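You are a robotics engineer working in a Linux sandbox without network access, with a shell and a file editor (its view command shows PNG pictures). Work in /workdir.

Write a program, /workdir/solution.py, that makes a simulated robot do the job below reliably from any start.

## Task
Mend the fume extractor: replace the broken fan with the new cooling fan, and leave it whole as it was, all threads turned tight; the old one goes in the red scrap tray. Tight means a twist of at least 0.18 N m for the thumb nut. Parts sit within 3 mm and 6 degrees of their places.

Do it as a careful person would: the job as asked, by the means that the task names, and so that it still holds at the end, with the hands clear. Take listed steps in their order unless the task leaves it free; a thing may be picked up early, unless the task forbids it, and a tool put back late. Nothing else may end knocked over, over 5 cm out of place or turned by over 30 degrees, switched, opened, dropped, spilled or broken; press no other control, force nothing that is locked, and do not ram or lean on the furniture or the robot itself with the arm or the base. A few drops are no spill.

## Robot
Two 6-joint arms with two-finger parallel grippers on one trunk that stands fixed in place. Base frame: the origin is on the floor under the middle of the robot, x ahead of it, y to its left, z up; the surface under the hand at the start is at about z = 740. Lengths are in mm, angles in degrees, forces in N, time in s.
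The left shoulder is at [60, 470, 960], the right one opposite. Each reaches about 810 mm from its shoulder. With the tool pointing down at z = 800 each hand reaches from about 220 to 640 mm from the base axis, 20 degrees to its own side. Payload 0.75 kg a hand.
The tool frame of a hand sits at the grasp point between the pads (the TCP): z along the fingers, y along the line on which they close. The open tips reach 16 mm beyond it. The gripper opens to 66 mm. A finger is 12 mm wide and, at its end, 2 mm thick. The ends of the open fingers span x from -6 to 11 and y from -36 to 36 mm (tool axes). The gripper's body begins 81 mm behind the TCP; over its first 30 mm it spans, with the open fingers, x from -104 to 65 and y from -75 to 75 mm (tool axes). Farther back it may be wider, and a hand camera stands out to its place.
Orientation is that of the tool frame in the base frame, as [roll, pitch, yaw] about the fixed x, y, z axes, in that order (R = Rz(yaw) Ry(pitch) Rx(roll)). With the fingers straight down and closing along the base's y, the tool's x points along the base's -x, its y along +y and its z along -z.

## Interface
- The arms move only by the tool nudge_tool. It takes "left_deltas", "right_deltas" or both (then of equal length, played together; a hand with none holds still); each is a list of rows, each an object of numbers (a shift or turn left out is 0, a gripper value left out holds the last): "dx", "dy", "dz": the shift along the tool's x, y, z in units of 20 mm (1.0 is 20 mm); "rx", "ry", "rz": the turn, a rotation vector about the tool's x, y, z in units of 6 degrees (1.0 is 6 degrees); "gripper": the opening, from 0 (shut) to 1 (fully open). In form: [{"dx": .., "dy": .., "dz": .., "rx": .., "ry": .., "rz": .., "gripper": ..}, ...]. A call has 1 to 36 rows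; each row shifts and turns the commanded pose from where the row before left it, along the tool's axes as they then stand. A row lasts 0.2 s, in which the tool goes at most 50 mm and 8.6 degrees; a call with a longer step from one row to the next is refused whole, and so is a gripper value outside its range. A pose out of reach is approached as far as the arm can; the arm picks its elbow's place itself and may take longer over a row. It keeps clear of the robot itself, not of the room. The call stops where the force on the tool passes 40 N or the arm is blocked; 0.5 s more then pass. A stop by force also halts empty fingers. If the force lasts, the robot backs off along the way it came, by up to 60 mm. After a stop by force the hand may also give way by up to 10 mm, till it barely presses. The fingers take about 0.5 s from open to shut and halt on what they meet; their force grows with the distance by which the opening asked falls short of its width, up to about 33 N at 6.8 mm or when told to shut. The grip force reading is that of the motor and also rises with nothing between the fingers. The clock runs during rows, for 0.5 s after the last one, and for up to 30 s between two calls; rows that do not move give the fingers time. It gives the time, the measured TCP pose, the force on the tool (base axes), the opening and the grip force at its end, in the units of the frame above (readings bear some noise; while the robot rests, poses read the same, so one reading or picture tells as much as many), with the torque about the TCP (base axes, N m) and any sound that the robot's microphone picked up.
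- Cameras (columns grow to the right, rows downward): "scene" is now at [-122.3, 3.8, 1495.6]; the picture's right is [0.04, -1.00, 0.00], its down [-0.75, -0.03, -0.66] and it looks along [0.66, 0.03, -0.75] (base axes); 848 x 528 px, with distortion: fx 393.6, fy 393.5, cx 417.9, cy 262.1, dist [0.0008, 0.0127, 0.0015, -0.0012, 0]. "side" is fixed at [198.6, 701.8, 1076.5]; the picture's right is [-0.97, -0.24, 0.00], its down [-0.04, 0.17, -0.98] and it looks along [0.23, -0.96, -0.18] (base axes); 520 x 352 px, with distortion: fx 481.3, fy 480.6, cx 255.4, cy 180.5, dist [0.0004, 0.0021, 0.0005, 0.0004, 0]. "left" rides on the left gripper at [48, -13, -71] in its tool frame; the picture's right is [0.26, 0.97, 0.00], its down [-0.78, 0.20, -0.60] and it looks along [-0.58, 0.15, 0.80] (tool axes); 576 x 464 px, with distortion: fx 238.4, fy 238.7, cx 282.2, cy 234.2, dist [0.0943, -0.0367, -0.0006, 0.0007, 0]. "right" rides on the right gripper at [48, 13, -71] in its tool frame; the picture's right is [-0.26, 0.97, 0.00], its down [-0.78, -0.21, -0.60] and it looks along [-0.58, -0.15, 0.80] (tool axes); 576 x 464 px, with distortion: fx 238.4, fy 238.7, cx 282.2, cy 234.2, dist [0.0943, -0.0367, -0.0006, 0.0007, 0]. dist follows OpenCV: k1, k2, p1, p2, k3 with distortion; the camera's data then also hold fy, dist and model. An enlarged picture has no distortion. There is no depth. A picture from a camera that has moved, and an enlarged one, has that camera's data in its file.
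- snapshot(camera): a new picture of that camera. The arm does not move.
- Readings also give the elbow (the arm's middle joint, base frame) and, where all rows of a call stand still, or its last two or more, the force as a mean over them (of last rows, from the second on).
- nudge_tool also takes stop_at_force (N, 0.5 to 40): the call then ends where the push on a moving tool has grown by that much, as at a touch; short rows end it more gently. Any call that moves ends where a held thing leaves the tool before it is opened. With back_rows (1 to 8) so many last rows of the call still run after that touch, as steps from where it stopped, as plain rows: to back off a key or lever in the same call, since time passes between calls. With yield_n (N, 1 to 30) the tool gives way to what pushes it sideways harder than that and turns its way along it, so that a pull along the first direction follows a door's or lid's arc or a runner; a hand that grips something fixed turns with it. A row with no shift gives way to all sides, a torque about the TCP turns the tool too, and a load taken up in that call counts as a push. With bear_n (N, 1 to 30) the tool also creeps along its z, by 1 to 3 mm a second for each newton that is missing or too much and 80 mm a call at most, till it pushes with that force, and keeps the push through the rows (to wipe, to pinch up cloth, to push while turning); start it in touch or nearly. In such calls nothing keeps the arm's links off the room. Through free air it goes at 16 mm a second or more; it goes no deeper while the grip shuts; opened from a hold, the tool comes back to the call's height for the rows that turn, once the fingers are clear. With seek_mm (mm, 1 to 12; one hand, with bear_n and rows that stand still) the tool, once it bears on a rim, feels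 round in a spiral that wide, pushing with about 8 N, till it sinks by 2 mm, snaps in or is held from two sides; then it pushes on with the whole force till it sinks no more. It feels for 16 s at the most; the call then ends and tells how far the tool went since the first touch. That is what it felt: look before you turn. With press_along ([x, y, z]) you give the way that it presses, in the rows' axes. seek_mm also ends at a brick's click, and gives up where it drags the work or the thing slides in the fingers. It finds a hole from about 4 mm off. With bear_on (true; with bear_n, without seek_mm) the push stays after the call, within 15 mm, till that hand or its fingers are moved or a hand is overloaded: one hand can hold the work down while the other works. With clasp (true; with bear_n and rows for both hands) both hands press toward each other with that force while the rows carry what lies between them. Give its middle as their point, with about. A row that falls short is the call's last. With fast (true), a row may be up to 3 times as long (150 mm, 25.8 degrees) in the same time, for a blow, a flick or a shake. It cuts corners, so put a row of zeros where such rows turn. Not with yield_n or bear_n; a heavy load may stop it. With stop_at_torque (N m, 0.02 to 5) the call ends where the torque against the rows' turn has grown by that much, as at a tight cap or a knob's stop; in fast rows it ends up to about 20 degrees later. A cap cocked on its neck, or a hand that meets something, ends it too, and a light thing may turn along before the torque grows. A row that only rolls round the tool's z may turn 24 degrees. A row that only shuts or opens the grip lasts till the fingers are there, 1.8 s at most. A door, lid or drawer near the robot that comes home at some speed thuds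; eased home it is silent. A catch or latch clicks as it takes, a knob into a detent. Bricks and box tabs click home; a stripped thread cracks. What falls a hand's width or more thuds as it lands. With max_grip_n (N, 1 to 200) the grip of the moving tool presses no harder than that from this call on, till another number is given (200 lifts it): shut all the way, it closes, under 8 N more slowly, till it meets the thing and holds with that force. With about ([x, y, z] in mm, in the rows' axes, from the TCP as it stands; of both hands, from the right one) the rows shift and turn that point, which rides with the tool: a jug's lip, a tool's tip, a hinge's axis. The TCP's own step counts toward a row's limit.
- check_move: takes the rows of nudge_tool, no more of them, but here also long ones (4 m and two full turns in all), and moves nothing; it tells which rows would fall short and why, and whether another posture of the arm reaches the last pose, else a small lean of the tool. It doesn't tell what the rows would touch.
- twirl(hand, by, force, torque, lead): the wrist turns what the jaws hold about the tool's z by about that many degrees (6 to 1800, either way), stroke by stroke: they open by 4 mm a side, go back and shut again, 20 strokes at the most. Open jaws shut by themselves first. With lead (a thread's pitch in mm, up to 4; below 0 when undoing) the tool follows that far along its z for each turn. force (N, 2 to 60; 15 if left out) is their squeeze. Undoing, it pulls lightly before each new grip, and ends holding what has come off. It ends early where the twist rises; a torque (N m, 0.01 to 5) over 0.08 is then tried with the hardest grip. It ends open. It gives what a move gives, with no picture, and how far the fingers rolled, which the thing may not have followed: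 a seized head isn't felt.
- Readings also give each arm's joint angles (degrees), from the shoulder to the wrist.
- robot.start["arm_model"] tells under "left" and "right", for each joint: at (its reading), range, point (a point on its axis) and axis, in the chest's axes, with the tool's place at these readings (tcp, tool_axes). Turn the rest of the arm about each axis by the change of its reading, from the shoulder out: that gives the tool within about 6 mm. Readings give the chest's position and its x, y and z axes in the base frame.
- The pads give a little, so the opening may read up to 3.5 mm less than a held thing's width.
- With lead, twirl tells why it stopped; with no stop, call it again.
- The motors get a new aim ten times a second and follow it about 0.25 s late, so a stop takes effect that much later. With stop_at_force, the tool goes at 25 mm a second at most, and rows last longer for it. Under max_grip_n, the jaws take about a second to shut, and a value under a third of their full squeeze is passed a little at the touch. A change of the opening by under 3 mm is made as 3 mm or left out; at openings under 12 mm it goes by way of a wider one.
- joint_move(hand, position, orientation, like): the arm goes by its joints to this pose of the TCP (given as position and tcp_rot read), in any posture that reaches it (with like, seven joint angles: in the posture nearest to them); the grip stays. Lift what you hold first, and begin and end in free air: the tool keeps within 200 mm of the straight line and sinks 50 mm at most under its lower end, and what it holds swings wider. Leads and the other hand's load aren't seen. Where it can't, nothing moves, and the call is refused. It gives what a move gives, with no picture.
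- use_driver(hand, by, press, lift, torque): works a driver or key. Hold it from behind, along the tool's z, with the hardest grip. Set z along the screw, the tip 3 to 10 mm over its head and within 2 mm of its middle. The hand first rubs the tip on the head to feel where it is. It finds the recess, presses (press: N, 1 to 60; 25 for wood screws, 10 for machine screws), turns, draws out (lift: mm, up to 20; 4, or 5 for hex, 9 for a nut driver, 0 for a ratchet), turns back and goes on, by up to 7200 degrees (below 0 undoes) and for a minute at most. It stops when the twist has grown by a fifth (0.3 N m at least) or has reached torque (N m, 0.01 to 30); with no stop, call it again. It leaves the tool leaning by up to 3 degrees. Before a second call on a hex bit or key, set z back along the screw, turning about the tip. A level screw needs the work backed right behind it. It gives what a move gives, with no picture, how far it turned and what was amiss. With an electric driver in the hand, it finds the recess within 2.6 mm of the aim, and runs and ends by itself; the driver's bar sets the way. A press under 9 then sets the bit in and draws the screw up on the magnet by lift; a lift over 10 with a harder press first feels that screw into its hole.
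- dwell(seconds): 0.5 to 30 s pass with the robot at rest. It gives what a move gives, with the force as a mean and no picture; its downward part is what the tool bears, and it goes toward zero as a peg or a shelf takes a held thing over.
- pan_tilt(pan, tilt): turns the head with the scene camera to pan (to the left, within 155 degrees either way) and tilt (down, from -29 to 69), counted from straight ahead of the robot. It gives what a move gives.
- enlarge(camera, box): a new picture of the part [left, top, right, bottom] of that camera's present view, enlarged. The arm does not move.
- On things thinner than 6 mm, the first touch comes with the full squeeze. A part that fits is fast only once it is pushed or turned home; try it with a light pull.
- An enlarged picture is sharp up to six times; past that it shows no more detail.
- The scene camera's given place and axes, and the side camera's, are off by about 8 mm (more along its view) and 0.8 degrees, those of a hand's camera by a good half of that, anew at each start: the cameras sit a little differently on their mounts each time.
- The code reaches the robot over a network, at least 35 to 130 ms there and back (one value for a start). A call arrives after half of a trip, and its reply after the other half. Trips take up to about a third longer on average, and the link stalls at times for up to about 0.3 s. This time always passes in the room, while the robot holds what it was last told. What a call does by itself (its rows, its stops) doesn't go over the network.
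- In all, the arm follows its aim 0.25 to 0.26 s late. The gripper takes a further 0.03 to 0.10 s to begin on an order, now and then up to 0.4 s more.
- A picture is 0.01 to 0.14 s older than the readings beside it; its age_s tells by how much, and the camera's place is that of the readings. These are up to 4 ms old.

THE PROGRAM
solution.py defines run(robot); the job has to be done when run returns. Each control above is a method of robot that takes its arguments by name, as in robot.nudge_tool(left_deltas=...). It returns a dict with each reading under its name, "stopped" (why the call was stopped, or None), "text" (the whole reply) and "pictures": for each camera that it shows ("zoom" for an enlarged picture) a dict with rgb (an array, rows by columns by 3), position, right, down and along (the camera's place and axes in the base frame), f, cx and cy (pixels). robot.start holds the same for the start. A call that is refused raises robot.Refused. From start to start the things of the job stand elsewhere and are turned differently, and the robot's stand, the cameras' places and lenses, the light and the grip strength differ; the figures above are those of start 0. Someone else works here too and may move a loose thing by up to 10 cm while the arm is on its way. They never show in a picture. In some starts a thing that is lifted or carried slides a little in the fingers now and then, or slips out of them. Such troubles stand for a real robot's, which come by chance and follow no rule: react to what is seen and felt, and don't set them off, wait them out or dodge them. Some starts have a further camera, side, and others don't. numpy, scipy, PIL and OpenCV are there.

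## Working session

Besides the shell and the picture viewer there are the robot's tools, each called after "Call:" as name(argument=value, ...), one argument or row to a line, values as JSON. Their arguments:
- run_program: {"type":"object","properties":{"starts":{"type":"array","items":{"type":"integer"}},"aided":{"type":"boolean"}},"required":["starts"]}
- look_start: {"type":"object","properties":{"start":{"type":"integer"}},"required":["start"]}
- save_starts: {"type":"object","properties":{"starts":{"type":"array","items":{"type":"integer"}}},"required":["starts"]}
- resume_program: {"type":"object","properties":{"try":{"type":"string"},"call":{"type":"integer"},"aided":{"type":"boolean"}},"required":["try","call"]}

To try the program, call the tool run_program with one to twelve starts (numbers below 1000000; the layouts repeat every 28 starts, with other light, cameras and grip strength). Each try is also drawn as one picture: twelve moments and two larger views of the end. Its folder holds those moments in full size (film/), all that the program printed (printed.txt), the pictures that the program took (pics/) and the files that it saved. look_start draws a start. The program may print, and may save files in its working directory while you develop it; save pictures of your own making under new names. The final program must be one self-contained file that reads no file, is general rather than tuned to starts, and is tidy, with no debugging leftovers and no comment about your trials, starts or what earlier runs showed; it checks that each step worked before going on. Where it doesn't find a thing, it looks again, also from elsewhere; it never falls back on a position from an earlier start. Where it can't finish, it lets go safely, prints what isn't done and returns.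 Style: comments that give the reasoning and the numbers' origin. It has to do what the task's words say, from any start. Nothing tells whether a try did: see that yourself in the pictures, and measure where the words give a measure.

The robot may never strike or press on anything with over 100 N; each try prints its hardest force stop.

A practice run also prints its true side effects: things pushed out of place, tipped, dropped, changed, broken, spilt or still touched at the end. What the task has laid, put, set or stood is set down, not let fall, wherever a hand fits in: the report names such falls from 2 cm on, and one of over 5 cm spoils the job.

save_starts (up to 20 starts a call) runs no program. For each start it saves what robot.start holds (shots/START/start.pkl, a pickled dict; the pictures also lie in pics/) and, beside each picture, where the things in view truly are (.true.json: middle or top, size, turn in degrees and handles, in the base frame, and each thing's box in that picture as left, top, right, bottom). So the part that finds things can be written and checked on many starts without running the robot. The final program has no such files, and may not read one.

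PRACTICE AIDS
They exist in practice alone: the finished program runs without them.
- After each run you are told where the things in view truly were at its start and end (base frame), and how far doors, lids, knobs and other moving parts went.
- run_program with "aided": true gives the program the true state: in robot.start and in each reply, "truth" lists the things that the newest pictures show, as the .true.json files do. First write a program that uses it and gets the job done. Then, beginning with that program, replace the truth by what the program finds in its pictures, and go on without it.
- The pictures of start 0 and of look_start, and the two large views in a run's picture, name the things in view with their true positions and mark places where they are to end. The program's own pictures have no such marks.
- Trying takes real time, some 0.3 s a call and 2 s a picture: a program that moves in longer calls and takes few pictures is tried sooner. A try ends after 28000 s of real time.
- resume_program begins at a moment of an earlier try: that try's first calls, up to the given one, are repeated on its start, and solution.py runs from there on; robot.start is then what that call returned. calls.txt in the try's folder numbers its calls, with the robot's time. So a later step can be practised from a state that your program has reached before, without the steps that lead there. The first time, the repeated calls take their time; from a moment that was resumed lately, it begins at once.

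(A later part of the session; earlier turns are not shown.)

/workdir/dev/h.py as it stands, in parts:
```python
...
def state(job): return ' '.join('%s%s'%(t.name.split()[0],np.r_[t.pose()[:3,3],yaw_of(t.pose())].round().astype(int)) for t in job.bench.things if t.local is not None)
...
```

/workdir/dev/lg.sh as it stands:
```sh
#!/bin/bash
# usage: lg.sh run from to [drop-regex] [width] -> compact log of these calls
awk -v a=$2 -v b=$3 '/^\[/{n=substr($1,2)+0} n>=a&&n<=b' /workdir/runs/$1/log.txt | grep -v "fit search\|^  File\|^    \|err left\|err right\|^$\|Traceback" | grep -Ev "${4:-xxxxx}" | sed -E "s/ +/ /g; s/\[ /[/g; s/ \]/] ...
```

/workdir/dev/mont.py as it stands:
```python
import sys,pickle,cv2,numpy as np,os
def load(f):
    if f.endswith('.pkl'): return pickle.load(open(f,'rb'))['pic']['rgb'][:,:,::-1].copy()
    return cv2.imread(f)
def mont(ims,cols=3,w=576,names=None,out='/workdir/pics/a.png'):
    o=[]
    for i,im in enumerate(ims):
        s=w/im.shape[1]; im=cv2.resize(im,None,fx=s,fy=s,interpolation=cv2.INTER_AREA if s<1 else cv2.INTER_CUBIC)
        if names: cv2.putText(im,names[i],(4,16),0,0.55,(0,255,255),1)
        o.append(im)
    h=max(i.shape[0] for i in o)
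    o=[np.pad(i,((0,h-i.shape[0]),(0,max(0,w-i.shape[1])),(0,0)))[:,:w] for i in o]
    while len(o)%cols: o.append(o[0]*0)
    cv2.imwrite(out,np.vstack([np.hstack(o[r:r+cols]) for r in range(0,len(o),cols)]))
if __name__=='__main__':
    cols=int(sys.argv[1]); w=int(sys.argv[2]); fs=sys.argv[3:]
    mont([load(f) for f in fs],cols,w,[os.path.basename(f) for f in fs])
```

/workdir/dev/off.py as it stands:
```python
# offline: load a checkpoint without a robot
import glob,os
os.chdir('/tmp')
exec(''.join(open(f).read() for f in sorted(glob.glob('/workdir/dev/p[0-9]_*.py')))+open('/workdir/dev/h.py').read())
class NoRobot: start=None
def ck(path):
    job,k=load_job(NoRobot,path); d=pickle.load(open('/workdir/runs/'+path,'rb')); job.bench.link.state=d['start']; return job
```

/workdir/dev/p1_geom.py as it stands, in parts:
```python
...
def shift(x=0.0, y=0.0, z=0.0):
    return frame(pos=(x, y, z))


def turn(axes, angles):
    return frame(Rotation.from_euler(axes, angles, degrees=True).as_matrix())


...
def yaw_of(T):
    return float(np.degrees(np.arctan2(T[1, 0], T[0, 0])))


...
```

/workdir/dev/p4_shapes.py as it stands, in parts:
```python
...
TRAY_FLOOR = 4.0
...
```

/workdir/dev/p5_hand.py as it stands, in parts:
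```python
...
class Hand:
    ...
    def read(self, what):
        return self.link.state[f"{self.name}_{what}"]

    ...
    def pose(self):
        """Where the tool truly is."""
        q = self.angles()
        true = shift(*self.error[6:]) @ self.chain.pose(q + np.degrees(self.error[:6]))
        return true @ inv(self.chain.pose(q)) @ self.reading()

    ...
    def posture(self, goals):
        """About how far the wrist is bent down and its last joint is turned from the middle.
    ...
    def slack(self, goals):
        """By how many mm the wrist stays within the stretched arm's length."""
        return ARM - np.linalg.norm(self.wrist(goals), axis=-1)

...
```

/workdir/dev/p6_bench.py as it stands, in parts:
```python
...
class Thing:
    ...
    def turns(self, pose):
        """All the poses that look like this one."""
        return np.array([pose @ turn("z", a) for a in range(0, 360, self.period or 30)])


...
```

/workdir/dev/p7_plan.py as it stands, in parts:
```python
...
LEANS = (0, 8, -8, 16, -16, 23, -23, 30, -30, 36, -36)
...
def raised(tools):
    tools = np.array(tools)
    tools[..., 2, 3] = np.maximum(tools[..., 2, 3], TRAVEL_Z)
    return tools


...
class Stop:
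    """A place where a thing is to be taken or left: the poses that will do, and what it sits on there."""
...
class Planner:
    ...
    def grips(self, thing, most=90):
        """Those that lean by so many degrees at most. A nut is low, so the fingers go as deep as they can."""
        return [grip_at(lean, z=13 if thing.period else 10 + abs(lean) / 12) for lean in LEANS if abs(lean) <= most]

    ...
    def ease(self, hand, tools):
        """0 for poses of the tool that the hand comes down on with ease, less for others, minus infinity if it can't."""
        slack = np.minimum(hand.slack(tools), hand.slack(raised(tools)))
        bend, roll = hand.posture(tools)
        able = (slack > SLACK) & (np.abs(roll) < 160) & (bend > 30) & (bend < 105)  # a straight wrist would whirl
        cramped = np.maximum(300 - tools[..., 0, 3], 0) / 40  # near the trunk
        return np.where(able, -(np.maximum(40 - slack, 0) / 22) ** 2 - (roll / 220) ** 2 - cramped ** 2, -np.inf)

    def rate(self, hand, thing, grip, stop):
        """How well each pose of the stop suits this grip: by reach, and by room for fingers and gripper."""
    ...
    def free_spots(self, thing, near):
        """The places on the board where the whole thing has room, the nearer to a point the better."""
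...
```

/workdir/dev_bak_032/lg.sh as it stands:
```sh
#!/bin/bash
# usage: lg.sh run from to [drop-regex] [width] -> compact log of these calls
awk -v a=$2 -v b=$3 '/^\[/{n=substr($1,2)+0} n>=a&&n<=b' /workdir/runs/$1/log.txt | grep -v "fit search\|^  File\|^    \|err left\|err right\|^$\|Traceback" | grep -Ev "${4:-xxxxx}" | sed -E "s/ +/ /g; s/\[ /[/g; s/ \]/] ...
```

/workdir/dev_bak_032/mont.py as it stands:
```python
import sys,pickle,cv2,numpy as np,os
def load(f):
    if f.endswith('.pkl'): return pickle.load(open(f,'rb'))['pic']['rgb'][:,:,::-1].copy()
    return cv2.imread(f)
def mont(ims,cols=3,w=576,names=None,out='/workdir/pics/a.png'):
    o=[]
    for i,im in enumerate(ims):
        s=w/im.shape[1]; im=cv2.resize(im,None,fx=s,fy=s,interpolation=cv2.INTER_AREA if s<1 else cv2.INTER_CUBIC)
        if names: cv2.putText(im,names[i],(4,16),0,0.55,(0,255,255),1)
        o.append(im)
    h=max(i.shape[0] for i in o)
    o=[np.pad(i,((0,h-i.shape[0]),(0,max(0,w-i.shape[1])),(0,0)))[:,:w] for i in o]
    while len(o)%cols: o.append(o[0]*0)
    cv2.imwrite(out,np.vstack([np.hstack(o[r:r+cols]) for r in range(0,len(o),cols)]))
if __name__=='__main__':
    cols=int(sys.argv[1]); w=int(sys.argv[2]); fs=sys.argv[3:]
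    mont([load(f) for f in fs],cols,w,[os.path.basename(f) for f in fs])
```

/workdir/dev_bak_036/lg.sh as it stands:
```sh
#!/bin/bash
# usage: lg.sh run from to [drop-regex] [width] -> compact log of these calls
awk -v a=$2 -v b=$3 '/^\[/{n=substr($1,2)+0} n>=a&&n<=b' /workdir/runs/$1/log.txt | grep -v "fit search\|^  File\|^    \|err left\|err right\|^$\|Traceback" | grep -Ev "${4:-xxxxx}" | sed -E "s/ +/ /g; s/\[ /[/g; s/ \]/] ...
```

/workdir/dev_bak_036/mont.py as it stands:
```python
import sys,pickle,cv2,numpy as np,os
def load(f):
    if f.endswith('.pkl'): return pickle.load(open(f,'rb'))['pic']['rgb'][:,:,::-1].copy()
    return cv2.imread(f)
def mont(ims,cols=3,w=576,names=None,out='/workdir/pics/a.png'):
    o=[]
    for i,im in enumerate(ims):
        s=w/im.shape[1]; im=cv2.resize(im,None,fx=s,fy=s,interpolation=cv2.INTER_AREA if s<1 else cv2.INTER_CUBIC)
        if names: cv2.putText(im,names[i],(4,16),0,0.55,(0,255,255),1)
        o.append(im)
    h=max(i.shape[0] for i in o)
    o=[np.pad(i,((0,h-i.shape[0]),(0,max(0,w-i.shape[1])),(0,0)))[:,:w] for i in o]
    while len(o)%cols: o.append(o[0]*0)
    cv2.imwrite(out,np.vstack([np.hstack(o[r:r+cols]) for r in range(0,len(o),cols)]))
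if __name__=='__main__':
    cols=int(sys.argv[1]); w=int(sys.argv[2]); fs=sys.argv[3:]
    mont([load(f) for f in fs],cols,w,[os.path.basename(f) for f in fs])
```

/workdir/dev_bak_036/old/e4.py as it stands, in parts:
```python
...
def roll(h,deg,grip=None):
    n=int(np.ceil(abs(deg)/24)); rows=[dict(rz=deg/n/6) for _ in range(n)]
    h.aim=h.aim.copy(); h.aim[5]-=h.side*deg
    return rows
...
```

```bash
cd /workdir/dev; awk '/^\[/{n=substr($1,2)+0} n>=446&&n<=464' /workdir/runs/040_start19/log.txt | cut -c1-220; ls /workdir/runs/040_start19/ | head -50; ls /workdir/runs/040_start19/pics | sed -n '1,200p' | tail -32 | tr '\n' ' '; cat pic.py; grep -n "left the tool" /workdir/runs/0[34]*/log.txt | cut -c1-260
```

```text
[446 683]    fit find_load thumb nut 0.91 50 [-0.2  0.5 -0.1  2.4  1.  -0. ]
[446 683]    load [ 1.8  0.2 17. ] tilt 3
[446 683]    fit look extractor 0.94 165 [-0.2  0.7 -0.   0.2 -0.   0.2]
[446 683]    err right [-0.7 -0.  -1.2  5.   2.2  1.2] [ 23.3 -19.    0.6]
[446 683]    T nut[321,-89,848]/-21/0
[447 684]   r 3  [326.  -81.3 852.1] F [-6.7 -7.9  3.9] Tz 0.05 gap 23.3  
[447 684] release right thumb nut extractor
[448 685]   r 2 [38] [325.9 -81.2 852.2] F [ 0.3 -1.6 -1.5] Tz -0.02 gap 38.1  
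[449 687]   r 5  [327.2 -79.1 880.3] F [ 0.1 -0.3 -3.6] Tz 0.04 gap 38.1  
[450 692]   r 25 [38] [322.3 -84.2 902. ] F [4.4 7.9 0.2] Tz -0.02 gap 38.1  
[451 692]    fit look extractor 0.91 418 [-2.3  0.9 -0.6 -0.3  0.5 -0.4]
[451 692]    err right [-0.9 -0.1 -1.2  5.4  1.8  1.2] [ 23.7 -19.4   0.4]
[452 694]   r 5  [319.6 -84.5 873.4] F [1.5 0.7 2.5] Tz -0.04 gap 38.1  
[453 695]   r 2  [321.8 -81.3 876.1] F [-1.4 -1.3 -3.3] Tz 0.02 gap 38.1  
[454 695]    fit look extractor 0.96 319 [-0.4 -0.1  0.4  0.2  0.2  0.1]
[454 695]    err right [-0.8 -0.  -1.2  5.3  1.6  1.2] [ 23.3 -19.6   0.2]
[454 695]    fit measure thumb nut 0.89 59 [ 1.   0.3  1.1  0.  -0.  -0. ]
[454 695]    LIFT 5.8 [0.7 0.8]
[454 695] spin_on right thumb nut
[455 697]   r 4  [320.5 -82.4 855.6] F [0.  1.4 2.6] Tz 0.02 gap 38.1  
[456 698]   r 2  [320.8 -85.6 854.8] F [0.8 1.5 1.9] Tz -0.06 gap 38.1  
[457 703]   r 16 [0] [319.4 -89.5 853.9] F [-0.1  0.7  4.8] Tz 0.04 gap 25.2  
[458 706]   r 15 [38] [318.4 -88.8 854.2] F [ 1.4  1.6 -1.7] Tz -0.02 gap 38.1  
[459 706]    fit look extractor 0.90 218 [ 3.5 -0.8 -0.3  0.2  0.1 -3.1]
[459 706]    err right [-0.7 -0.1 -0.7  5.2  1.2  0.7] [ 23.8 -20.5   2.3]
[459 706]    T base[336,-31,797]/-108/0 fan[345,-6,798]/-108/0 fan[329,-55,798]/162/0 shroud[336,-32,800]/-108/0 filter[337,-32,818]/-108/0 grille[337,-32,830]/-108/0 nut[357,31,842]/-44/0 nut[316,-93,847]/24/0
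[459 706]    fit measure thumb nut 0.86 57 [-8.7 -0.4  0.3 -0.2  2.2  1.7]
[459 706]    LIFT 13.0 [-5.5 -3.4]
[459 706] spin_on right thumb nut
[460 708]   r 3  [320.8 -87.9 864.3] F [ 3.3  6.7 -1.9] Tz 0.02 gap 38.1  
[461 709]   r 2  [322.4 -87.6 864.3] F [ 3.9  5.  -1.5] Tz -0.01 gap 38.1  
[462 716]   r 16 [0] [324.9 -89.5 865.7] F [1.6 0.9 1.7] Tz -0.01 gap 0.0  
[463 720]   r 15 [38] [324.1 -88.8 866.9] F [1.3 2.6 0.1] Tz 0.03 gap 38.1  
[464 720]    fit look extractor 0.87 304 [-0.3  0.2  0.2  0.2  0.2 -0.1]
[464 720]    err right [-0.7 -0.1 -0.6  5.   1.1  0.7] [ 23.6 -20.5   2.3]
[464 720]    T nut[356,31,842]/-44/0 nut[316,-93,847]/-3/0
[464 720]    fit measure thumb nut 0.89 59 [-1.9  3.4 -6.4 -0.2 -0.2 -0. ]
[464 720]    LIFT 13.2 [-5.6 -3.4]
[464 720] spin_on right thumb nut
calls.txt
ck1.pk
ck10.pk
ck2.pk
ck3.pk
ck4.pk
ck5.pk
ck6.pk
ck7.pk
ck8.pk
ck9.pk
film
film.png
log.txt
pics
printed.txt
solution.py
v0164_1.pkl
v0175_2.pkl
v0476_3.pkl
v0564_4.pkl
v0566_5.pkl
v0570_6.pkl
v0572_7.pkl
v0576_8.pkl
v0578_9.pkl
v0582_10.pkl
282_zoom.json 282_zoom.png 283_zoom.json 283_zoom.png 285_zoom.json 285_zoom.png 286_zoom.json 286_zoom.png 296_zoom.json 296_zoom.png 297_zoom.json 297_zoom.png 307_left.json 307_left.png 309_left.json 309_left.png 315_left.json 315_left.png 317_left.json 317_left.png 319_left.json 319_left.png 321_left.json 321_left.png 323_left.json 323_left.png 325_left.json 325_left.png 327_left.json 327_left.png 329_left.json 329_left.png # pic.py cols width run:call ...  -> montage of the pictures taken at these calls
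import sys,glob,re
from mont import *
ims=[];names=[]
for a in sys.argv[3:]:
    run,call=a.split(':'); k=0; found=None
    for l in open('/workdir/runs/%s/calls.txt'%run):
        w=l.split()
        if len(w)>3 and w[3] in('snapshot','enlarge'):
            k+=1
            if int(w[0])>=int(call): found=k; break
    f=[x for x in sorted(glob.glob('/workdir/runs/%s/pics/*.png'%run),key=lambda x:int(x.split('/')[-1].split('_')[0])) if '/000_' not in x][found-1]
    ims.append(load(f)); names.append(a+' '+f.split('/')[-1])
mont(ims,int(sys.argv[1]),int(sys.argv[2]),names)
/workdir/runs/031_start0/log.txt:535:[273 553]   l 33 [0] [361.2 144.6 858.5] F [0.7 0.1 0.6] Tz 0.02 gap 0.0  ['stopped in row 28 (left hand): the held thing left the tool; the commanded pose is now the measured one']
/workdir/runs/031_start0/log.txt:555:[285 579]   l 33 [0] [353.2 130.8 861.7] F [ 5.1 -4.3 -0.9] Tz 0.05 gap 0.0  ['stopped in row 16 (left hand): the held thing left the tool; the commanded pose is now the measured one']
/workdir/runs/031_start0/log.txt:574:[296 605]   l 33 [0] [363.7 142.6 858.3] F [ 1.8 -0.6  0.1] Tz 0.02 gap 0.0  ['stopped in row 29 (left hand): the held thing left the tool; the commanded pose is now the measured one']
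/workdir/runs/031_start0/log.txt:593:[307 629]   l 33 [0] [339.8 132.2 858.8] F [-2.3  3.6  3.7] Tz 0.01 gap 3.1  ['stopped in row 14 (left hand): the held thing left the tool; the commanded pose is now the measured one']
/workdir/runs/031_start0/log.txt:613:[319 652]   l 33 [0] [351.3 139.  862.2] F [-2.1  1.6  0.9] Tz 0.02 gap 0.0  ['stopped in row 19 (left hand): the held thing left the tool; the commanded pose is now the measured one']
/workdir/runs/031_start0/log.txt:629:<run_path>.Trouble: the left hand was stopped: stopped in row 19 (left hand): the held thing left the tool; the commanded pose is now the measured one
/workdir/runs/031_start1/log.txt:212:[108 235]   l 29 [0, 38] [407.3  27.1 866.8] F [ 0.1 -0.2  0.1] Tz 0.01 gap 0.0  ['stopped in row 7 (left hand): the held thing left the tool; the commanded pose is now the measured one']
/workdir/runs/031_start1/log.txt:720:[379 707]   l 16 [0] [400.9  20.5 865.1] F [-1.   2.3 -0.6] Tz -0.04 gap 3.8  ['stops so far: 2, the hardest at 40 N', 'stopped in row 12 (left hand): the held thing left the tool; the commanded pose is now the measured one
/workdir/runs/031_start1/log.txt:749:[396 742]   l 16 [0] [415.3  30.1 863. ] F [ 0.9 -0.1  0.3] Tz 0.02 gap 0.2  ['stops so far: 2, the hardest at 40 N', 'stopped in row 15 (left hand): the held thing left the tool; the commanded pose is now the measured one'
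/workdir/runs/031_start1/log.txt:769:[408 769]   l 16 [0] [415.7  33.4 860.1] F [ 3.8 -1.6  1.5] Tz 0.01 gap 0.0  ['stops so far: 2, the hardest at 40 N', 'stopped in row 15 (left hand): the held thing left the tool; the commanded pose is now the measured one'
/workdir/runs/031_start1/log.txt:788:[419 791]   l 16 [0] [396.   13.2 858.2] F [-0.9 -0.4  9.9] Tz 0.04 gap 6.8  ['stops so far: 2, the hardest at 40 N', 'stopped in row 8 (left hand): the held thing left the tool; the commanded pose is now the measured one']
/workdir/runs/031_start1/log.txt:815:[435 825]   l 16 [0] [395.7  13.6 859.4] F [ 0.8 -2.   0.7] Tz 0.02 gap 0.0  ['stops so far: 2, the hardest at 40 N', 'stopped in row 8 (left hand): the held thing left the tool; the commanded pose is now the measured one']
/workdir/runs/031_start1/log.txt:831:<run_path>.Trouble: the left hand was stopped: stopped in row 8 (left hand): the held thing left the tool; the commanded pose is now the measured one
/workdir/runs/031_start12/log.txt:555:[283 568]   l 33 [0] [353.6  90.5 855.6] F [0.7 1.8 0.9] Tz -0.01 gap 0.0  ['stopped in row 31 (left hand): the held thing left the tool; the commanded pose is now the measured one']
/workdir/runs/036_start3/log.txt:797:[413 726]   r 16 [0] [385.7 -61.3 859.6] F [ 2.9  0.8 -0.7] Tz 0.0 gap 0.0  ['stopped in row 6 (right hand): the held thing left the tool']
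/workdir/runs/036_start3/log.txt:815:[423 747]   r 16 [0] [382.7 -62.8 860.1] F [-2.6 -4.3 -0.9] Tz 0.01 gap 11.9  ['stopped in row 8 (right hand): the held thing left the tool']
/workdir/runs/036_start7/log.txt:903:[511 808]   r 16 [0] [377.1 -83.2 862.3] F [-0.7 -0.7  1.5] Tz 0.0 gap 0.0  ['stopped in row 10 (right hand): the held thing left the tool']
/workdir/runs/036_start7/log.txt:922:[522 828]   r 16 [0] [384.2 -79.1 852.9] F [-1.1 -0.1  1.5] Tz -0.01 gap 0.0  ['stopped in row 9 (right hand): the held thing left the tool']
/workdir/runs/036_start7/log.txt:941:[533 849]   r 16 [0] [386.5 -56.3 861.5] F [ 3.3  3.4 -1.6] Tz 0.01 gap 0.0  ['stopped in row 11 (right hand): the held thing left the tool']
/workdir/runs/036_start7/log.txt:962:[543 872]   r 16 [0] [389.6 -72.3 858.4] F [1.9 2.4 0.9] Tz -0.02 gap 0.0  ['stopped in row 16 (right hand): the held thing left the tool']
/workdir/runs/036_start7/log.txt:981:<run_path>.Trouble: the right hand was stopped: stopped in row 16 (right hand): the held thing left the tool; the commanded pose is now the measured one
/workdir/runs/039_start18/log.txt:853:[472 706]   r 14  [ 462.9 -109.1  891.2] F [2.3 1.9 0.7] Tz 0.03 gap 0.0  ['stopped in row 6 (right hand): the held thing left the tool']
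/workdir/runs/039_start19/log.txt:854:[481 709]   r 14  [ 382.6 -112.9  904.8] F [-3.5 -4.6 -1.6] Tz -0.01 gap 0.0  ['heard: thud', 'stopped in row 9 (right hand): the held thing left the tool']
/workdir/runs/039_start23/log.txt:638:[339 544]   l 5  [471.6 115.7 789.6] F [ 1.9 -1.4  0.3] Tz -0.01 gap 0.0  ['stopped in row 5 (left hand): the held thing left the tool']
/workdir/runs/040_start19/log.txt:874:[472 740]   r 16 [0] [321.4 -86.6 865.2] F [-1.4 -1.3  1.1] Tz -0.02 gap 0.7  ['stopped in row 16 (right hand): the held thing left the tool']
```

```bash
cd /workdir/dev; cat > t22.py <<'EOF'
exec(open('/workdir/dev/off.py').read())
job=ck('040_start14/ck6.pk'); b=job.bench; P=job.plan; fan=b.old_fan
print(state(job), b.board[:3,3], yaw_of(b.board))
poses = [b.tray.pose() @ shift(z=TRAY_FLOOR) @ turn("z", a) for a in range(0, 360, 15)]
stop=Stop(poses,b.tray)
here=Stop([fan.pose()],fan.host)
for hand in b.hands:
  for lean,grip in zip(LEANS,P.grips(fan)):
    out=[]
    for turned in fan.turns(np.eye(4)):
        tools=here.poses@turned@grip
        sl=np.minimum(hand.slack(tools),hand.slack(raised(tools))); bend,roll=hand.posture(tools)
        out.append('sl %.0f b %.0f r %.0f rate %.1f'%(sl[0],bend[0],roll[0],P.rate(hand,fan,turned@grip,here)[0]))
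    if hand.name=='left': print(hand.name,lean,out)
spots=P.free_spots(fan,(fan.pose()[:3,3]+stop.poses[0][:3,3])/2)
for hand in b.hands:
  for lean,grip in zip(LEANS,P.grips(fan)):
    r=P.rate(hand,fan,grip,spots); print(hand.name,lean,np.isfinite(r).sum())
EOF
python3 t22.py; sed -n '/STEP 6/,$p' /workdir/runs/040_start14/log.txt | head -30 | cut -c1-200; sed -n '/^def sight/,$p' p2_vision.py
```

```text
extractor[457 133 748  41] scrap[ 690 -171  748  164] cover[396 287 748  44] new[ 541 -110  748   55] broken[476 149 788  41] sound[438 116 788  41] thumb[312 176 748 -45] thumb[566 258 748  45] [572.1  81.6 748. ] -45.433910482605
left 0 ['sl 60 b 66 r 81 rate -0.1', 'sl 63 b 66 r 172 rate -inf', 'sl 61 b 66 r -98 rate -0.2', 'sl 58 b 67 r -8 rate -inf']
left 8 ['sl 56 b 69 r 75 rate -0.1', 'sl 91 b 53 r 170 rate -inf', 'sl 65 b 65 r -91 rate -0.2', 'sl 31 b 80 r -8 rate -inf']
left -8 ['sl 64 b 65 r 88 rate -1.0', 'sl 36 b 79 r 172 rate -inf', 'sl 57 b 68 r -104 rate -0.7', 'sl 86 b 54 r -9 rate -inf']
left 16 ['sl 51 b 72 r 70 rate -0.1', 'sl 120 b 40 r 168 rate -inf', 'sl 68 b 64 r -84 rate -0.1', 'sl 5 b 96 r -7 rate -inf']
left -16 ['sl 67 b 64 r 95 rate -inf', 'sl 9 b 94 r 173 rate -inf', 'sl 52 b 71 r -110 rate -2.0', 'sl 115 b 41 r -12 rate -inf']
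left 23 ['sl 47 b 75 r 66 rate -0.1', 'sl 145 b 29 r 164 rate -inf', 'sl 70 b 64 r -78 rate -0.4', 'sl -17 b 116 r -8 rate -inf']
left -23 ['sl 70 b 64 r 101 rate -inf', 'sl -12 b 116 r 172 rate -inf', 'sl 48 b 75 r -114 rate -inf', 'sl 140 b 30 r -16 rate -inf']
left 30 ['sl 42 b 79 r 63 rate -0.1', 'sl 169 b 17 r 155 rate -inf', 'sl 71 b 64 r -72 rate -inf', 'sl -37 b 122 r -8 rate -inf']
left -30 ['sl 71 b 64 r 107 rate -inf', 'sl -33 b 122 r 172 rate -inf', 'sl 43 b 78 r -117 rate -0.9', 'sl 165 b 18 r -24 rate -inf']
left 36 ['sl 38 b 83 r 61 rate -0.1', 'sl 189 b 8 r 131 rate -inf', 'sl 72 b 65 r -68 rate -inf', 'sl -53 b 127 r -8 rate -inf']
left -36 ['sl 73 b 65 r 112 rate -inf', 'sl -49 b 127 r 172 rate -inf', 'sl 39 b 82 r -119 rate -0.3', 'sl 185 b 8 r -45 rate -inf']
left 0 58
left 8 37
left -8 62
left 16 27
left -16 28
left 23 26
left -23 23
left 30 21
left -30 23
left 36 20
left -36 31
right 0 0
right 8 0
right -8 0
right 16 0
right -16 0
right 23 15
right -23 30
right 30 29
right -30 55
right 36 24
right -36 29
[144 293] STEP 6 put the broken fan in the scrap tray
[144 293]    choose broken fan None
[144 293]    choose broken fan None
[144 293]    choose broken fan None
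[144 293] let_go
[144 293] survey
[145 293]    fit survey extractor 0.81 470 [ 0.4  4.5 -1.4 -0.6  0.4  0.2]
[145 293]    fit survey scrap tray 0.83 53 [ 0.   0.1 -0.6  0.7 -1.1  0. ]
[145 293]    fit survey cover 0.93 482 [-4.7  7.9 -1.1 -0.1  0.4  0.4]
[145 293]    fit survey new fan 0.70 140 [-0.3 -0.   0.  -0.1  0.3 -0.3]
[145 293]    fit survey thumb nut 0.83 55 [-3.7 -2.3 -3.2 -2.4  2.1 -0. ]
[145 293]    fit survey thumb nut 0.86 57 [ 0.8  5.8 -5.7  0.4  1.6 -0. ]
[145 293]    choose broken fan None
[145 293]    choose broken fan None
[145 293]    choose broken fan None
[145 293] let_go
[145 293] survey
[146 293]    fit survey extractor 0.81 467 [-0.3  0.1 -1.1 -0.5  0.4  0. ]
[146 293]    fit survey scrap tray 0.83 53 [-0.1 -0.  -0.6  0.6 -1.1  0. ]
[146 293]    fit survey cover 0.92 473 [-0.2  0.  -0.9 -0.2  0.4 -0. ]
[146 293]    fit survey new fan 0.71 143 [ 0.1 -0.1 -0.2  0.1 -0.3  0.2]
[146 293]    fit survey thumb nut 0.85 56 [-0.3 -0.1 -2.9 -2.1  2.8 -0. ]
[146 293]    fit survey thumb nut 0.88 58 [-3.   1.4 -2.4  0.4  1.8  0. ]
[146 293]    choose broken fan None
[146 293]    choose broken fan None
[146 293]    choose broken fan None
[146 293] let_go
[146 293] survey
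[147 293]    fit survey extractor 0.80 465 [-0.  -0.  -1.1 -0.6  0.4 -0. ]
[147 293]    fit survey scrap tray 0.83 53 [ 0.2  0.  -0.4  0.7 -1.1 -0. ]
def sight(view, plain, full, guess, reach, spread, tries=12):
    """Fit a shape that may be up to `reach` mm from the guess: right there, else roughly first.

    Parallel edges can trap a fit, so a poor one is tried again from starts scattered within the spread."""
    fine, scatter = (3, 2, 1.5, 0.8, 0.6), np.random.default_rng(0)
    fits = [fit_shape(view, full, guess, spread, fine)]
    for k in range(tries):
        if max(fit.share for fit in fits) < (0.88 if k < 6 else 0.75):
            start = guess @ untwist((k > 1) * scatter.normal(0, 0.6, 6) * np.r_[spread[:3], np.radians(spread[3:])])
            start = slide_shape(view, plain, start, reach)[0] if k else start
            rough = fit_shape(view, plain, start, spread, (6, 4, 3, 2) if reach > 6 else (3, 2))
            fits.append(fit_shape(view, full, rough.pose, spread, fine, start if k < 2 else rough.pose))
    return max(fits, key=lambda fit: fit.share - 0.004 * norm(fit.pose[:3, 3] - guess[:3, 3]) - 0.008 * angle_of(inv(guess) @ fit.pose))
```

```bash
cd /workdir/dev; ls /workdir/shots/14/ /workdir/shots/14/pics; python3 -c "
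from mont import *
import glob
ims=[load('/workdir/shots/%d/pics/000_scene.png'%s) for s in (14,21)]
mont(ims,1,1100,['14','21'])"
```

```text
/workdir/shots/14/:
pics
start.pkl

/workdir/shots/14/pics:
000_left.json
000_left.png
000_left.true.json
000_right.json
000_right.png
000_right.true.json
000_scene.json
000_scene.png
000_scene.true.json
000_side.json
000_side.png
000_side.true.json
```

View /workdir/pics/a.png

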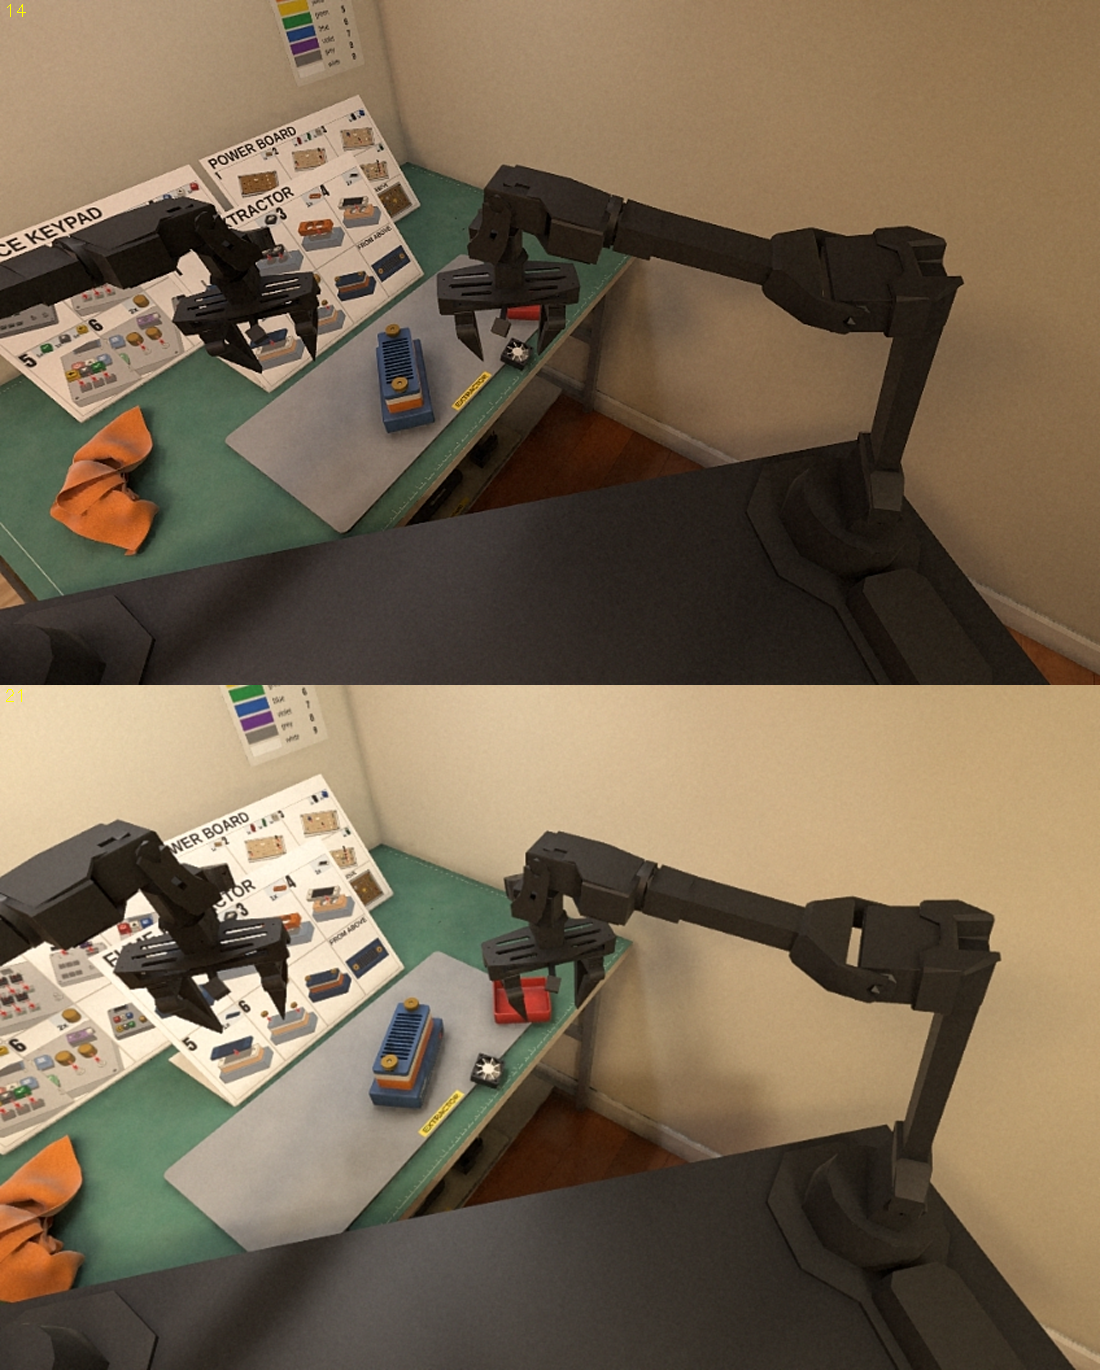

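```bash
cd /workdir/dev; cat > t22.py <<'EOF'
exec(open('/workdir/dev/off.py').read())
job=ck('040_start14/ck6.pk'); b=job.bench; P=job.plan; fan=b.old_fan
poses = [b.tray.pose() @ shift(z=TRAY_FLOOR) @ turn("z", a) for a in range(0, 360, 15)]
stop=Stop(poses,b.tray)
spots=P.free_spots(fan,(fan.pose()[:3,3]+stop.poses[0][:3,3])/2)
print(len(spots.poses))
for hand in b.hands:
  for lean,grip in zip(LEANS,P.grips(fan)):
    e=P.ease(hand,spots.poses@grip); r=P.rate(hand,fan,grip,spots); ok=np.isfinite(r)
    pts=sorted(set(tuple(p[:2,3].round().astype(int).tolist()) for p in spots.poses[ok] if (p[1,3]<60 if hand.side>0 else p[1,3]>-40)))
    print(hand.name,lean,np.isfinite(e).sum(),ok.sum(),pts[:12])
EOF
python3 t22.py; sed -n '/def clearance/,/^$/p' p2_vision.py; sed -n '/^class Shape/,/^class View/p' p2_vision.py | head -120
```

```text
3480
left 0 1043 58 []
left 8 1029 37 []
left -8 1043 62 []
left 16 953 27 []
left -16 932 28 []
left 23 852 26 []
left -23 811 23 []
left 30 733 21 []
left -30 680 23 [(522, -10), (536, 4), (550, 18)]
left 36 637 20 []
left -36 590 31 [(536, -24), (550, -10), (564, 4), (579, 18), (593, 32), (607, 46)]
right 0 0 0 []
right 8 0 0 []
right -8 0 0 []
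right 16 0 0 []
right -16 0 0 []
right 23 29 15 [(480, 33), (494, 19), (508, 4), (522, -10), (536, -24), (550, -38)]
right -23 46 30 [(480, 33), (494, 19), (508, 4), (508, 33), (522, -10), (522, 18), (536, -24), (536, 4), (550, -38), (550, -10), (564, -24), (578, -39)]
right 30 85 29 [(480, 33), (494, 19), (494, 47), (508, 4), (508, 33), (522, -10), (522, 18), (536, -24), (536, 4), (550, -38), (550, -10), (564, -24)]
right -30 116 55 [(480, 33), (494, 19), (494, 47), (508, 4), (508, 33), (522, -10), (522, 18), (522, 47), (536, -24), (536, 4), (536, 32), (550, -38)]
right 36 106 24 [(508, 4), (508, 33), (522, -10), (522, 18), (536, 4), (536, 32), (550, -38), (550, -10), (550, 18), (564, -24), (564, 4), (578, -39)]
right -36 129 29 [(480, 33), (494, 19), (494, 47), (508, 4), (508, 33), (508, 61), (522, 18), (522, 47), (536, -24), (536, 4), (536, 32), (537, 61)]
    def clearance(self, poses, points):
        """For each of its poses, about how far its blocks stay from the points."""
        if len(points) == 0:
            return np.full(len(poses), np.inf)
        local = (points - poses[:, None, :3, 3]) @ poses[:, :3, :3]
        return np.min([(local @ planes[:, :3].T - planes[:, 3]).max(2).min(1) for planes in self.blocks], 0)

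class Shape:
    """The edges by which a thing is known in a picture, and the convex blocks that it fills."""

    def __init__(self):
        # A row: point, direction, a step to the inner side, the normal of the face on that side,
        # the contrast, and how many mm the true edge may lie off the drawn one.
        self.edges = np.zeros((0, 16))
        # The same for round bars, with their radius as a 17th number: their two side lines
        # depend on where they are seen from.
        self.rods = np.zeros((0, 17))
        self.blocks = []  # each a set of planes: outward normal and distance
        self.tops = np.zeros((0, 3))  # points on its upper faces, which a hand must keep clear of

    def add(self, points, along, inward, face, contrast, slack):
        columns = [np.broadcast_to(c, (len(points), 3)) for c in (points, along, inward, face, contrast)]
        self.edges = np.vstack([self.edges, np.hstack(columns + [np.full((len(points), 1), slack)])])

    def ring(self, half_x, half_y, radius, z, contrast, side="top", centre=(0, 0), step=4.0, slack=0.1):
        """A level outline. Its inner side is the flat "top", or the wall "above" or "below" it.

        A "rim" is that part of a top's outline which stands against the background."""
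        xy, out = outline(half_x, half_y, radius, step, centre)
        out = np.c_[out, np.zeros(len(out))]
        inward, face = {"top": (-out, UP), "rim": (-out, -out), "above": (UP, out), "below": (-UP, out)}[side]
        self.add(np.c_[xy, np.full(len(xy), z)], np.cross(UP, out), inward, face, contrast, slack)

    def circle(self, radius, z, contrast, side="top", centre=(0, 0), step=3.0, slack=0.1):
        self.ring(radius, radius, radius, z, contrast, side, centre, step, slack)

    def line(self, start, end, inward, face, contrast, step=3.0, slack=0.1):
        self.add(along_line(start, end, step), unit(np.subtract(end, start)), unit(inward), unit(face), contrast, slack)

    def rod(self, start, end, radius, contrast, step=3.0, slack=0.1):
        points = along_line(start, end, step)
        rest = np.r_[unit(np.subtract(end, start)), np.zeros(6), contrast, slack, radius]
        self.rods = np.vstack([self.rods, np.c_[points, np.tile(rest, (len(points), 1))]])

    def block(self, half_x, half_y, radius, z0, z1, centre=(0, 0)):
        a = np.arange(16) * np.pi / 8
        out = np.c_[np.cos(a), np.sin(a)]
        reach = np.abs(out) @ [half_x - radius, half_y - radius] + radius + out @ np.array(centre, float)
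        self.blocks.append(np.vstack([np.c_[out, np.zeros(16), reach], [0, 0, 1, z1], [0, 0, -1, -z0]]))
        for inset in np.arange(0, min(half_x, half_y), 14.0):
            xy = outline(half_x - inset, half_y - inset, max(radius - inset, 0), 12.0, centre)[0]
            self.tops = np.vstack([self.tops, np.c_[xy, np.full(len(xy), z1)]])

    def hull(self, points):
        self.blocks.append(np.unique(ConvexHull(points).equations.round(6), axis=0) * [1, 1, 1, -1])

    def grown(self, by):
        """Its blocks alone, larger by so many mm all round."""
        shape = Shape()
        shape.blocks = [planes + [0, 0, 0, by] for planes in self.blocks]
        return shape

    def clearance(self, poses, points):
        """For each of its poses, about how far its blocks stay from the points."""
        if len(points) == 0:
            return np.full(len(poses), np.inf)
        local = (points - poses[:, None, :3, 3]) @ poses[:, :3, :3]
        return np.min([(local @ planes[:, :3].T - planes[:, 3]).max(2).min(1) for planes in self.blocks], 0)

    def joined(self, other, pose=np.eye(4)):
        """This shape with another one that stands at `pose` in it."""
        both, edges, rods = Shape(), other.edges.copy(), other.rods.copy()
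        for rows in (edges, rods):
            rows[:, :12] = (rows[:, :12].reshape(-1, 3) @ pose[:3, :3].T).reshape(-1, 12)
            rows[:, :3] += pose[:3, 3]
        both.edges, both.rods = np.vstack([self.edges, edges]), np.vstack([self.rods, rods])
        both.blocks = self.blocks + [(planes * [1, 1, 1, -1]) @ inv(pose) * [1, 1, 1, -1] for planes in other.blocks]
        both.tops = np.vstack([self.tops, apply(pose, other.tops)])
        return both

    def edges_from(self, eye):
        rows = [self.edges]
        to_eye, along, radius = eye - self.rods[:, :3], self.rods[:, 3:6], self.rods[:, 16:]
        across = to_eye - along * np.sum(to_eye * along, 1, keepdims=True)
        near = np.minimum(radius / np.maximum(np.linalg.norm(across, axis=1, keepdims=True), 1e-6), 0.9)
        for sign in (-1, 1):
            out = near * unit(across) + sign * np.sqrt(1 - near ** 2) * np.cross(along, unit(across))
            rows.append(np.c_[self.rods[:, :3] + radius * out, along, -out, unit(across), self.rods[:, 12:16]])
        rows = np.vstack(rows)
        # a face that is seen at under 7 degrees is too narrow to give a clean edge
        return rows[np.sum(unit(eye - rows[:, :3]) * rows[:, 9:12], 1) > 0.12]

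    def hides(self, eye, points, grown):
        """Which points can't be seen from the eye, with the blocks grown by so many mm."""
        hidden = np.zeros(len(points), bool)
        for planes in self.blocks:
            room = planes[:, 3] + grown - points @ planes[:, :3].T
            rate = (eye - points) @ planes[:, :3].T
            t = room / np.where(np.abs(rate) < 1e-9, 1e-9, rate)
            enter = np.max(np.where(rate < -1e-9, t, 0), 1)
            leave = np.min(np.where(rate < -1e-9, 1, t), 1)
            hidden |= enter < np.minimum(leave, 1)
        return hidden


def visible_edges(view, shape, seen, margin=3.0):
    """The shape's edges that the view shows when the shape stands at `seen` in the camera's frame.

    Gives their points in the camera's frame, their pixels, their normals in the picture (pointing
    to the inner side), contrasts and slacks."""
    eye = inv(seen)[:3, 3]
    rows = shape.edges_from(eye)
    rows = rows[~shape.hides(eye, rows[:, :3], -0.35)]
    points = apply(seen, rows[:, :3])
    pixels = view.lens(points)
    keep = (points[:, 2] > 15) & view.inside(pixels, margin) & ~view.hidden(points)
    rows, points, pixels = rows[keep], points[keep], pixels[keep]
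    along = unit(view.lens(points + 0.1 * rows[:, 3:6] @ seen[:3, :3].T) - pixels)
    inward = view.lens(points + 0.1 * rows[:, 6:9] @ seen[:3, :3].T) - pixels
    normals = np.c_[-along[:, 1], along[:, 0]]
    normals *= np.where(np.sum(normals * inward, 1) < 0, -1, 1)[:, None]
    return points, pixels, normals, rows[:, 12:15], rows[:, 15]


def edge_candidates(view, pixels, normals, contrasts, reach):
    """Up to three edges of the right kind within `reach` pixels along each normal.
```

```bash
cd /workdir/dev; for r in 040_start18 040_start23 040_start28 040_start30 040_start21; do echo $r; n=$(grep -m1 "STEP 11" /workdir/runs/$r/log.txt | sed -E 's/^\[([0-9]+).*/\1/'); grep -m1 "DONE" /workdir/runs/$r/log.txt | cut -c1-60;  ./lg.sh $r $n 999 "fit survey|fit look|STEP|survey|grasp" 120 | sed -E 's/(shroud|filter|grille|fan|tray|nut|broken)\[\S+ ?//g; s/ Tz.*gap/ g/' | awk '/ \[0\] /{p=1} p' | head -24; done
```

```text
040_start18
[18 26] DONE extractor[469 -70 748  72] scrap[ 453 -315  748
500 r 2 [0] [335. -26.7 812.2] F [-2.6 -5.1 1.1] g 56.9 
501 r 32 [468.8 -110.9 814.] F [-10.7 -8. -9.5] g 56.9 
502 r 4 [452. -92.1 815.5] F [-9.4 -8.4 -10.4] g 56.9 
503 r 5 [471.7 -111.3 814.7] F [-4.2 -2. -8.4] g 56.9 
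504 r 4 [448. -89.4 814.9] F [6.1 4.7 -10.5] g 56.9 
505 r 6 [476.4 -117.8 814.] F [-6.4 -4. -9.1] g 56.9 
506 r 6 [456.4 -96.6 814.2] F [0.9 -5.8 -8.5] g 56.9 q6 -29.9 
506 release right extractor
507 r 2 [66] [444.7 -85.1 813.] F [6.2 8.4 0.1] g 66.0 
508 r 11 [445.9 -85.3 880.3] F [0.2 0.2 -3.2] g 66.0 
509 T base[447,-59,797]/-109/0 
510 DONE extractor[455 -56 748 70] scrap[453 -315 748 113] cover[455 -56 788 70] new[447 -81 788 70] -315 753
511 r 15 [304.4 -420.3 975.3] F [4.7 0.8 1.5] g 66.0 
513 DONE extractor[446 -49 748 71] scrap[452 -315 748 113] cover[446 -49 788 71] new[438 -73 788 71] -315 753
040_start23
[18 26] DONE extractor[422   0 748 103] scrap[ 501 -292  748
489 l 2 [0] [362.8 64.5 810.7] F [1.1 -2.8 -0.7] g 57.1 
490 l 9 [406.4 59.9 815.7] F [-11.1 11.2 -5.3] g 57.1 q6 -33.6 
491 l 4 [405.9 61.6 814.] F [0.7 -7.6 -9.7] g 57.1 q6 -33.0 
492 l 3 [406.2 62.5 811.7] F [3.9 -10.5 -9.5] g 57.1 q6 -33.0 
492 release left extractor
493 l 2 [66] [406.4 63.9 810.2] F [0.9 -0.2 -1.3] g 66.0 
494 l 11 [407.3 63.3 879.5] F [1.1 -0.8 -3.1] g 66.0 
495 T base[409,8,797]/-81/0 g
496 DONE extractor[415 -5 748 99] scrap[501 -293 748 89] cover[415 -5 788 99] new[419 -30 788 9] -292 756 -15
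497 l 16 [305.7 428.7 978.] F [4.3 -1.7 0.4] g 66.0 
499 DONE extractor[410 2 748 99] scrap[497 -290 748 89] cover[410 2 788 99] new[414 -24 788 9] -289 756 -151]
040_start28
[18 25] DONE extractor[472 101 748  54] scrap[ 498 -259  748
524 l 2 [0] [330.8 89.1 810.] F [-2.3 6. 0.2] g 56.9 
525 l 30 [486.9 88.8 810.4] F [-10.5 7.9 -9.9] g 56.9 
525 release left extractor
526 l 2 [66] [487.1 88.5 810.6] F [2.6 -1.3 -0.2] g 65.9 
527 l 11 [489.8 86.6 881.2] F [0.5 -0.1 -3.2] g 65.9 
528 T base[475,74,797]/-128/0 
529 DONE extractor[477 100 748 53] scrap[498 -259 748 90] cover[477 100 788 53] new[461 80 788 53] -258 753 -
530 l 21 [317. 396.8 978.1] F [4.8 -1.4 0.5] g 65.9 
532 DONE extractor[469 98 748 53] scrap[499 -260 748 90] cover[469 98 788 53] new[453 77 788 53] -259 753 -15
040_start30
[18 26] DONE extractor[469  65 748 129] scrap[ 412 -339  748
501 l 2 [0] [362.4 13.4 809.7] F [3.8 -5.5 0.7] g 56.9 
502 l 26 [453.5 85.4 810.2] F [-8.9 7.6 -7.3] g 56.9 q6 -7.4 
502 release left extractor
503 l 2 [66] [453.3 86.7 810.1] F [-4. 4.6 -1.1] g 66.0 
504 l 11 [453. 88.4 876.8] F [1.1 -0.9 -3.5] g 66.0 
505 T base[465,73,797]/-51/0 
506 DONE extractor[472 68 748 128] scrap[412 -339 748 90] cover[472 68 788 128] new[487 48 788 38] -339 752 1
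507 l 16 [302.7 426.2 977.] F [3.9 -1.6 0.8] g 66.0 
509 DONE extractor[467 67 748 128] scrap[413 -339 748 90] cover[467 67 788 128] new[482 47 788 38] -339 752 1
040_start21
[18 26] DONE extractor[486  83 748 161] scrap[ 596 -143  748
524 l 2 [0] [394.3 168.9 809.2] F [-0.1 -1.2 0.2] g 56.9 
525 l 22 [486. 119. 809.7] F [-10.5 9.1 -6.3] g 56.9 
525 release left extractor
526 l 2 [66] [486.9 118.4 812.2] F [-6.3 4.6 -0.5] g 66.0 
527 l 11 [487.1 117.5 877.] F [5.3 -5. -2.6] g 66.0 
528 T base[503,108,797]/-17/0 
529 DONE extractor[490 81 748 161] scrap[596 -144 748 81] cover[490 81 788 161] new[514 73 788 -109] -142 753
530 l 16 [311.3 441.7 976.9] F [4.5 -1.6 0.3] g 66.0 
532 DONE extractor[493 97 748 162] scrap[595 -142 748 81] cover[493 97 788 162] new[517 89 788 -108] -141 753
```

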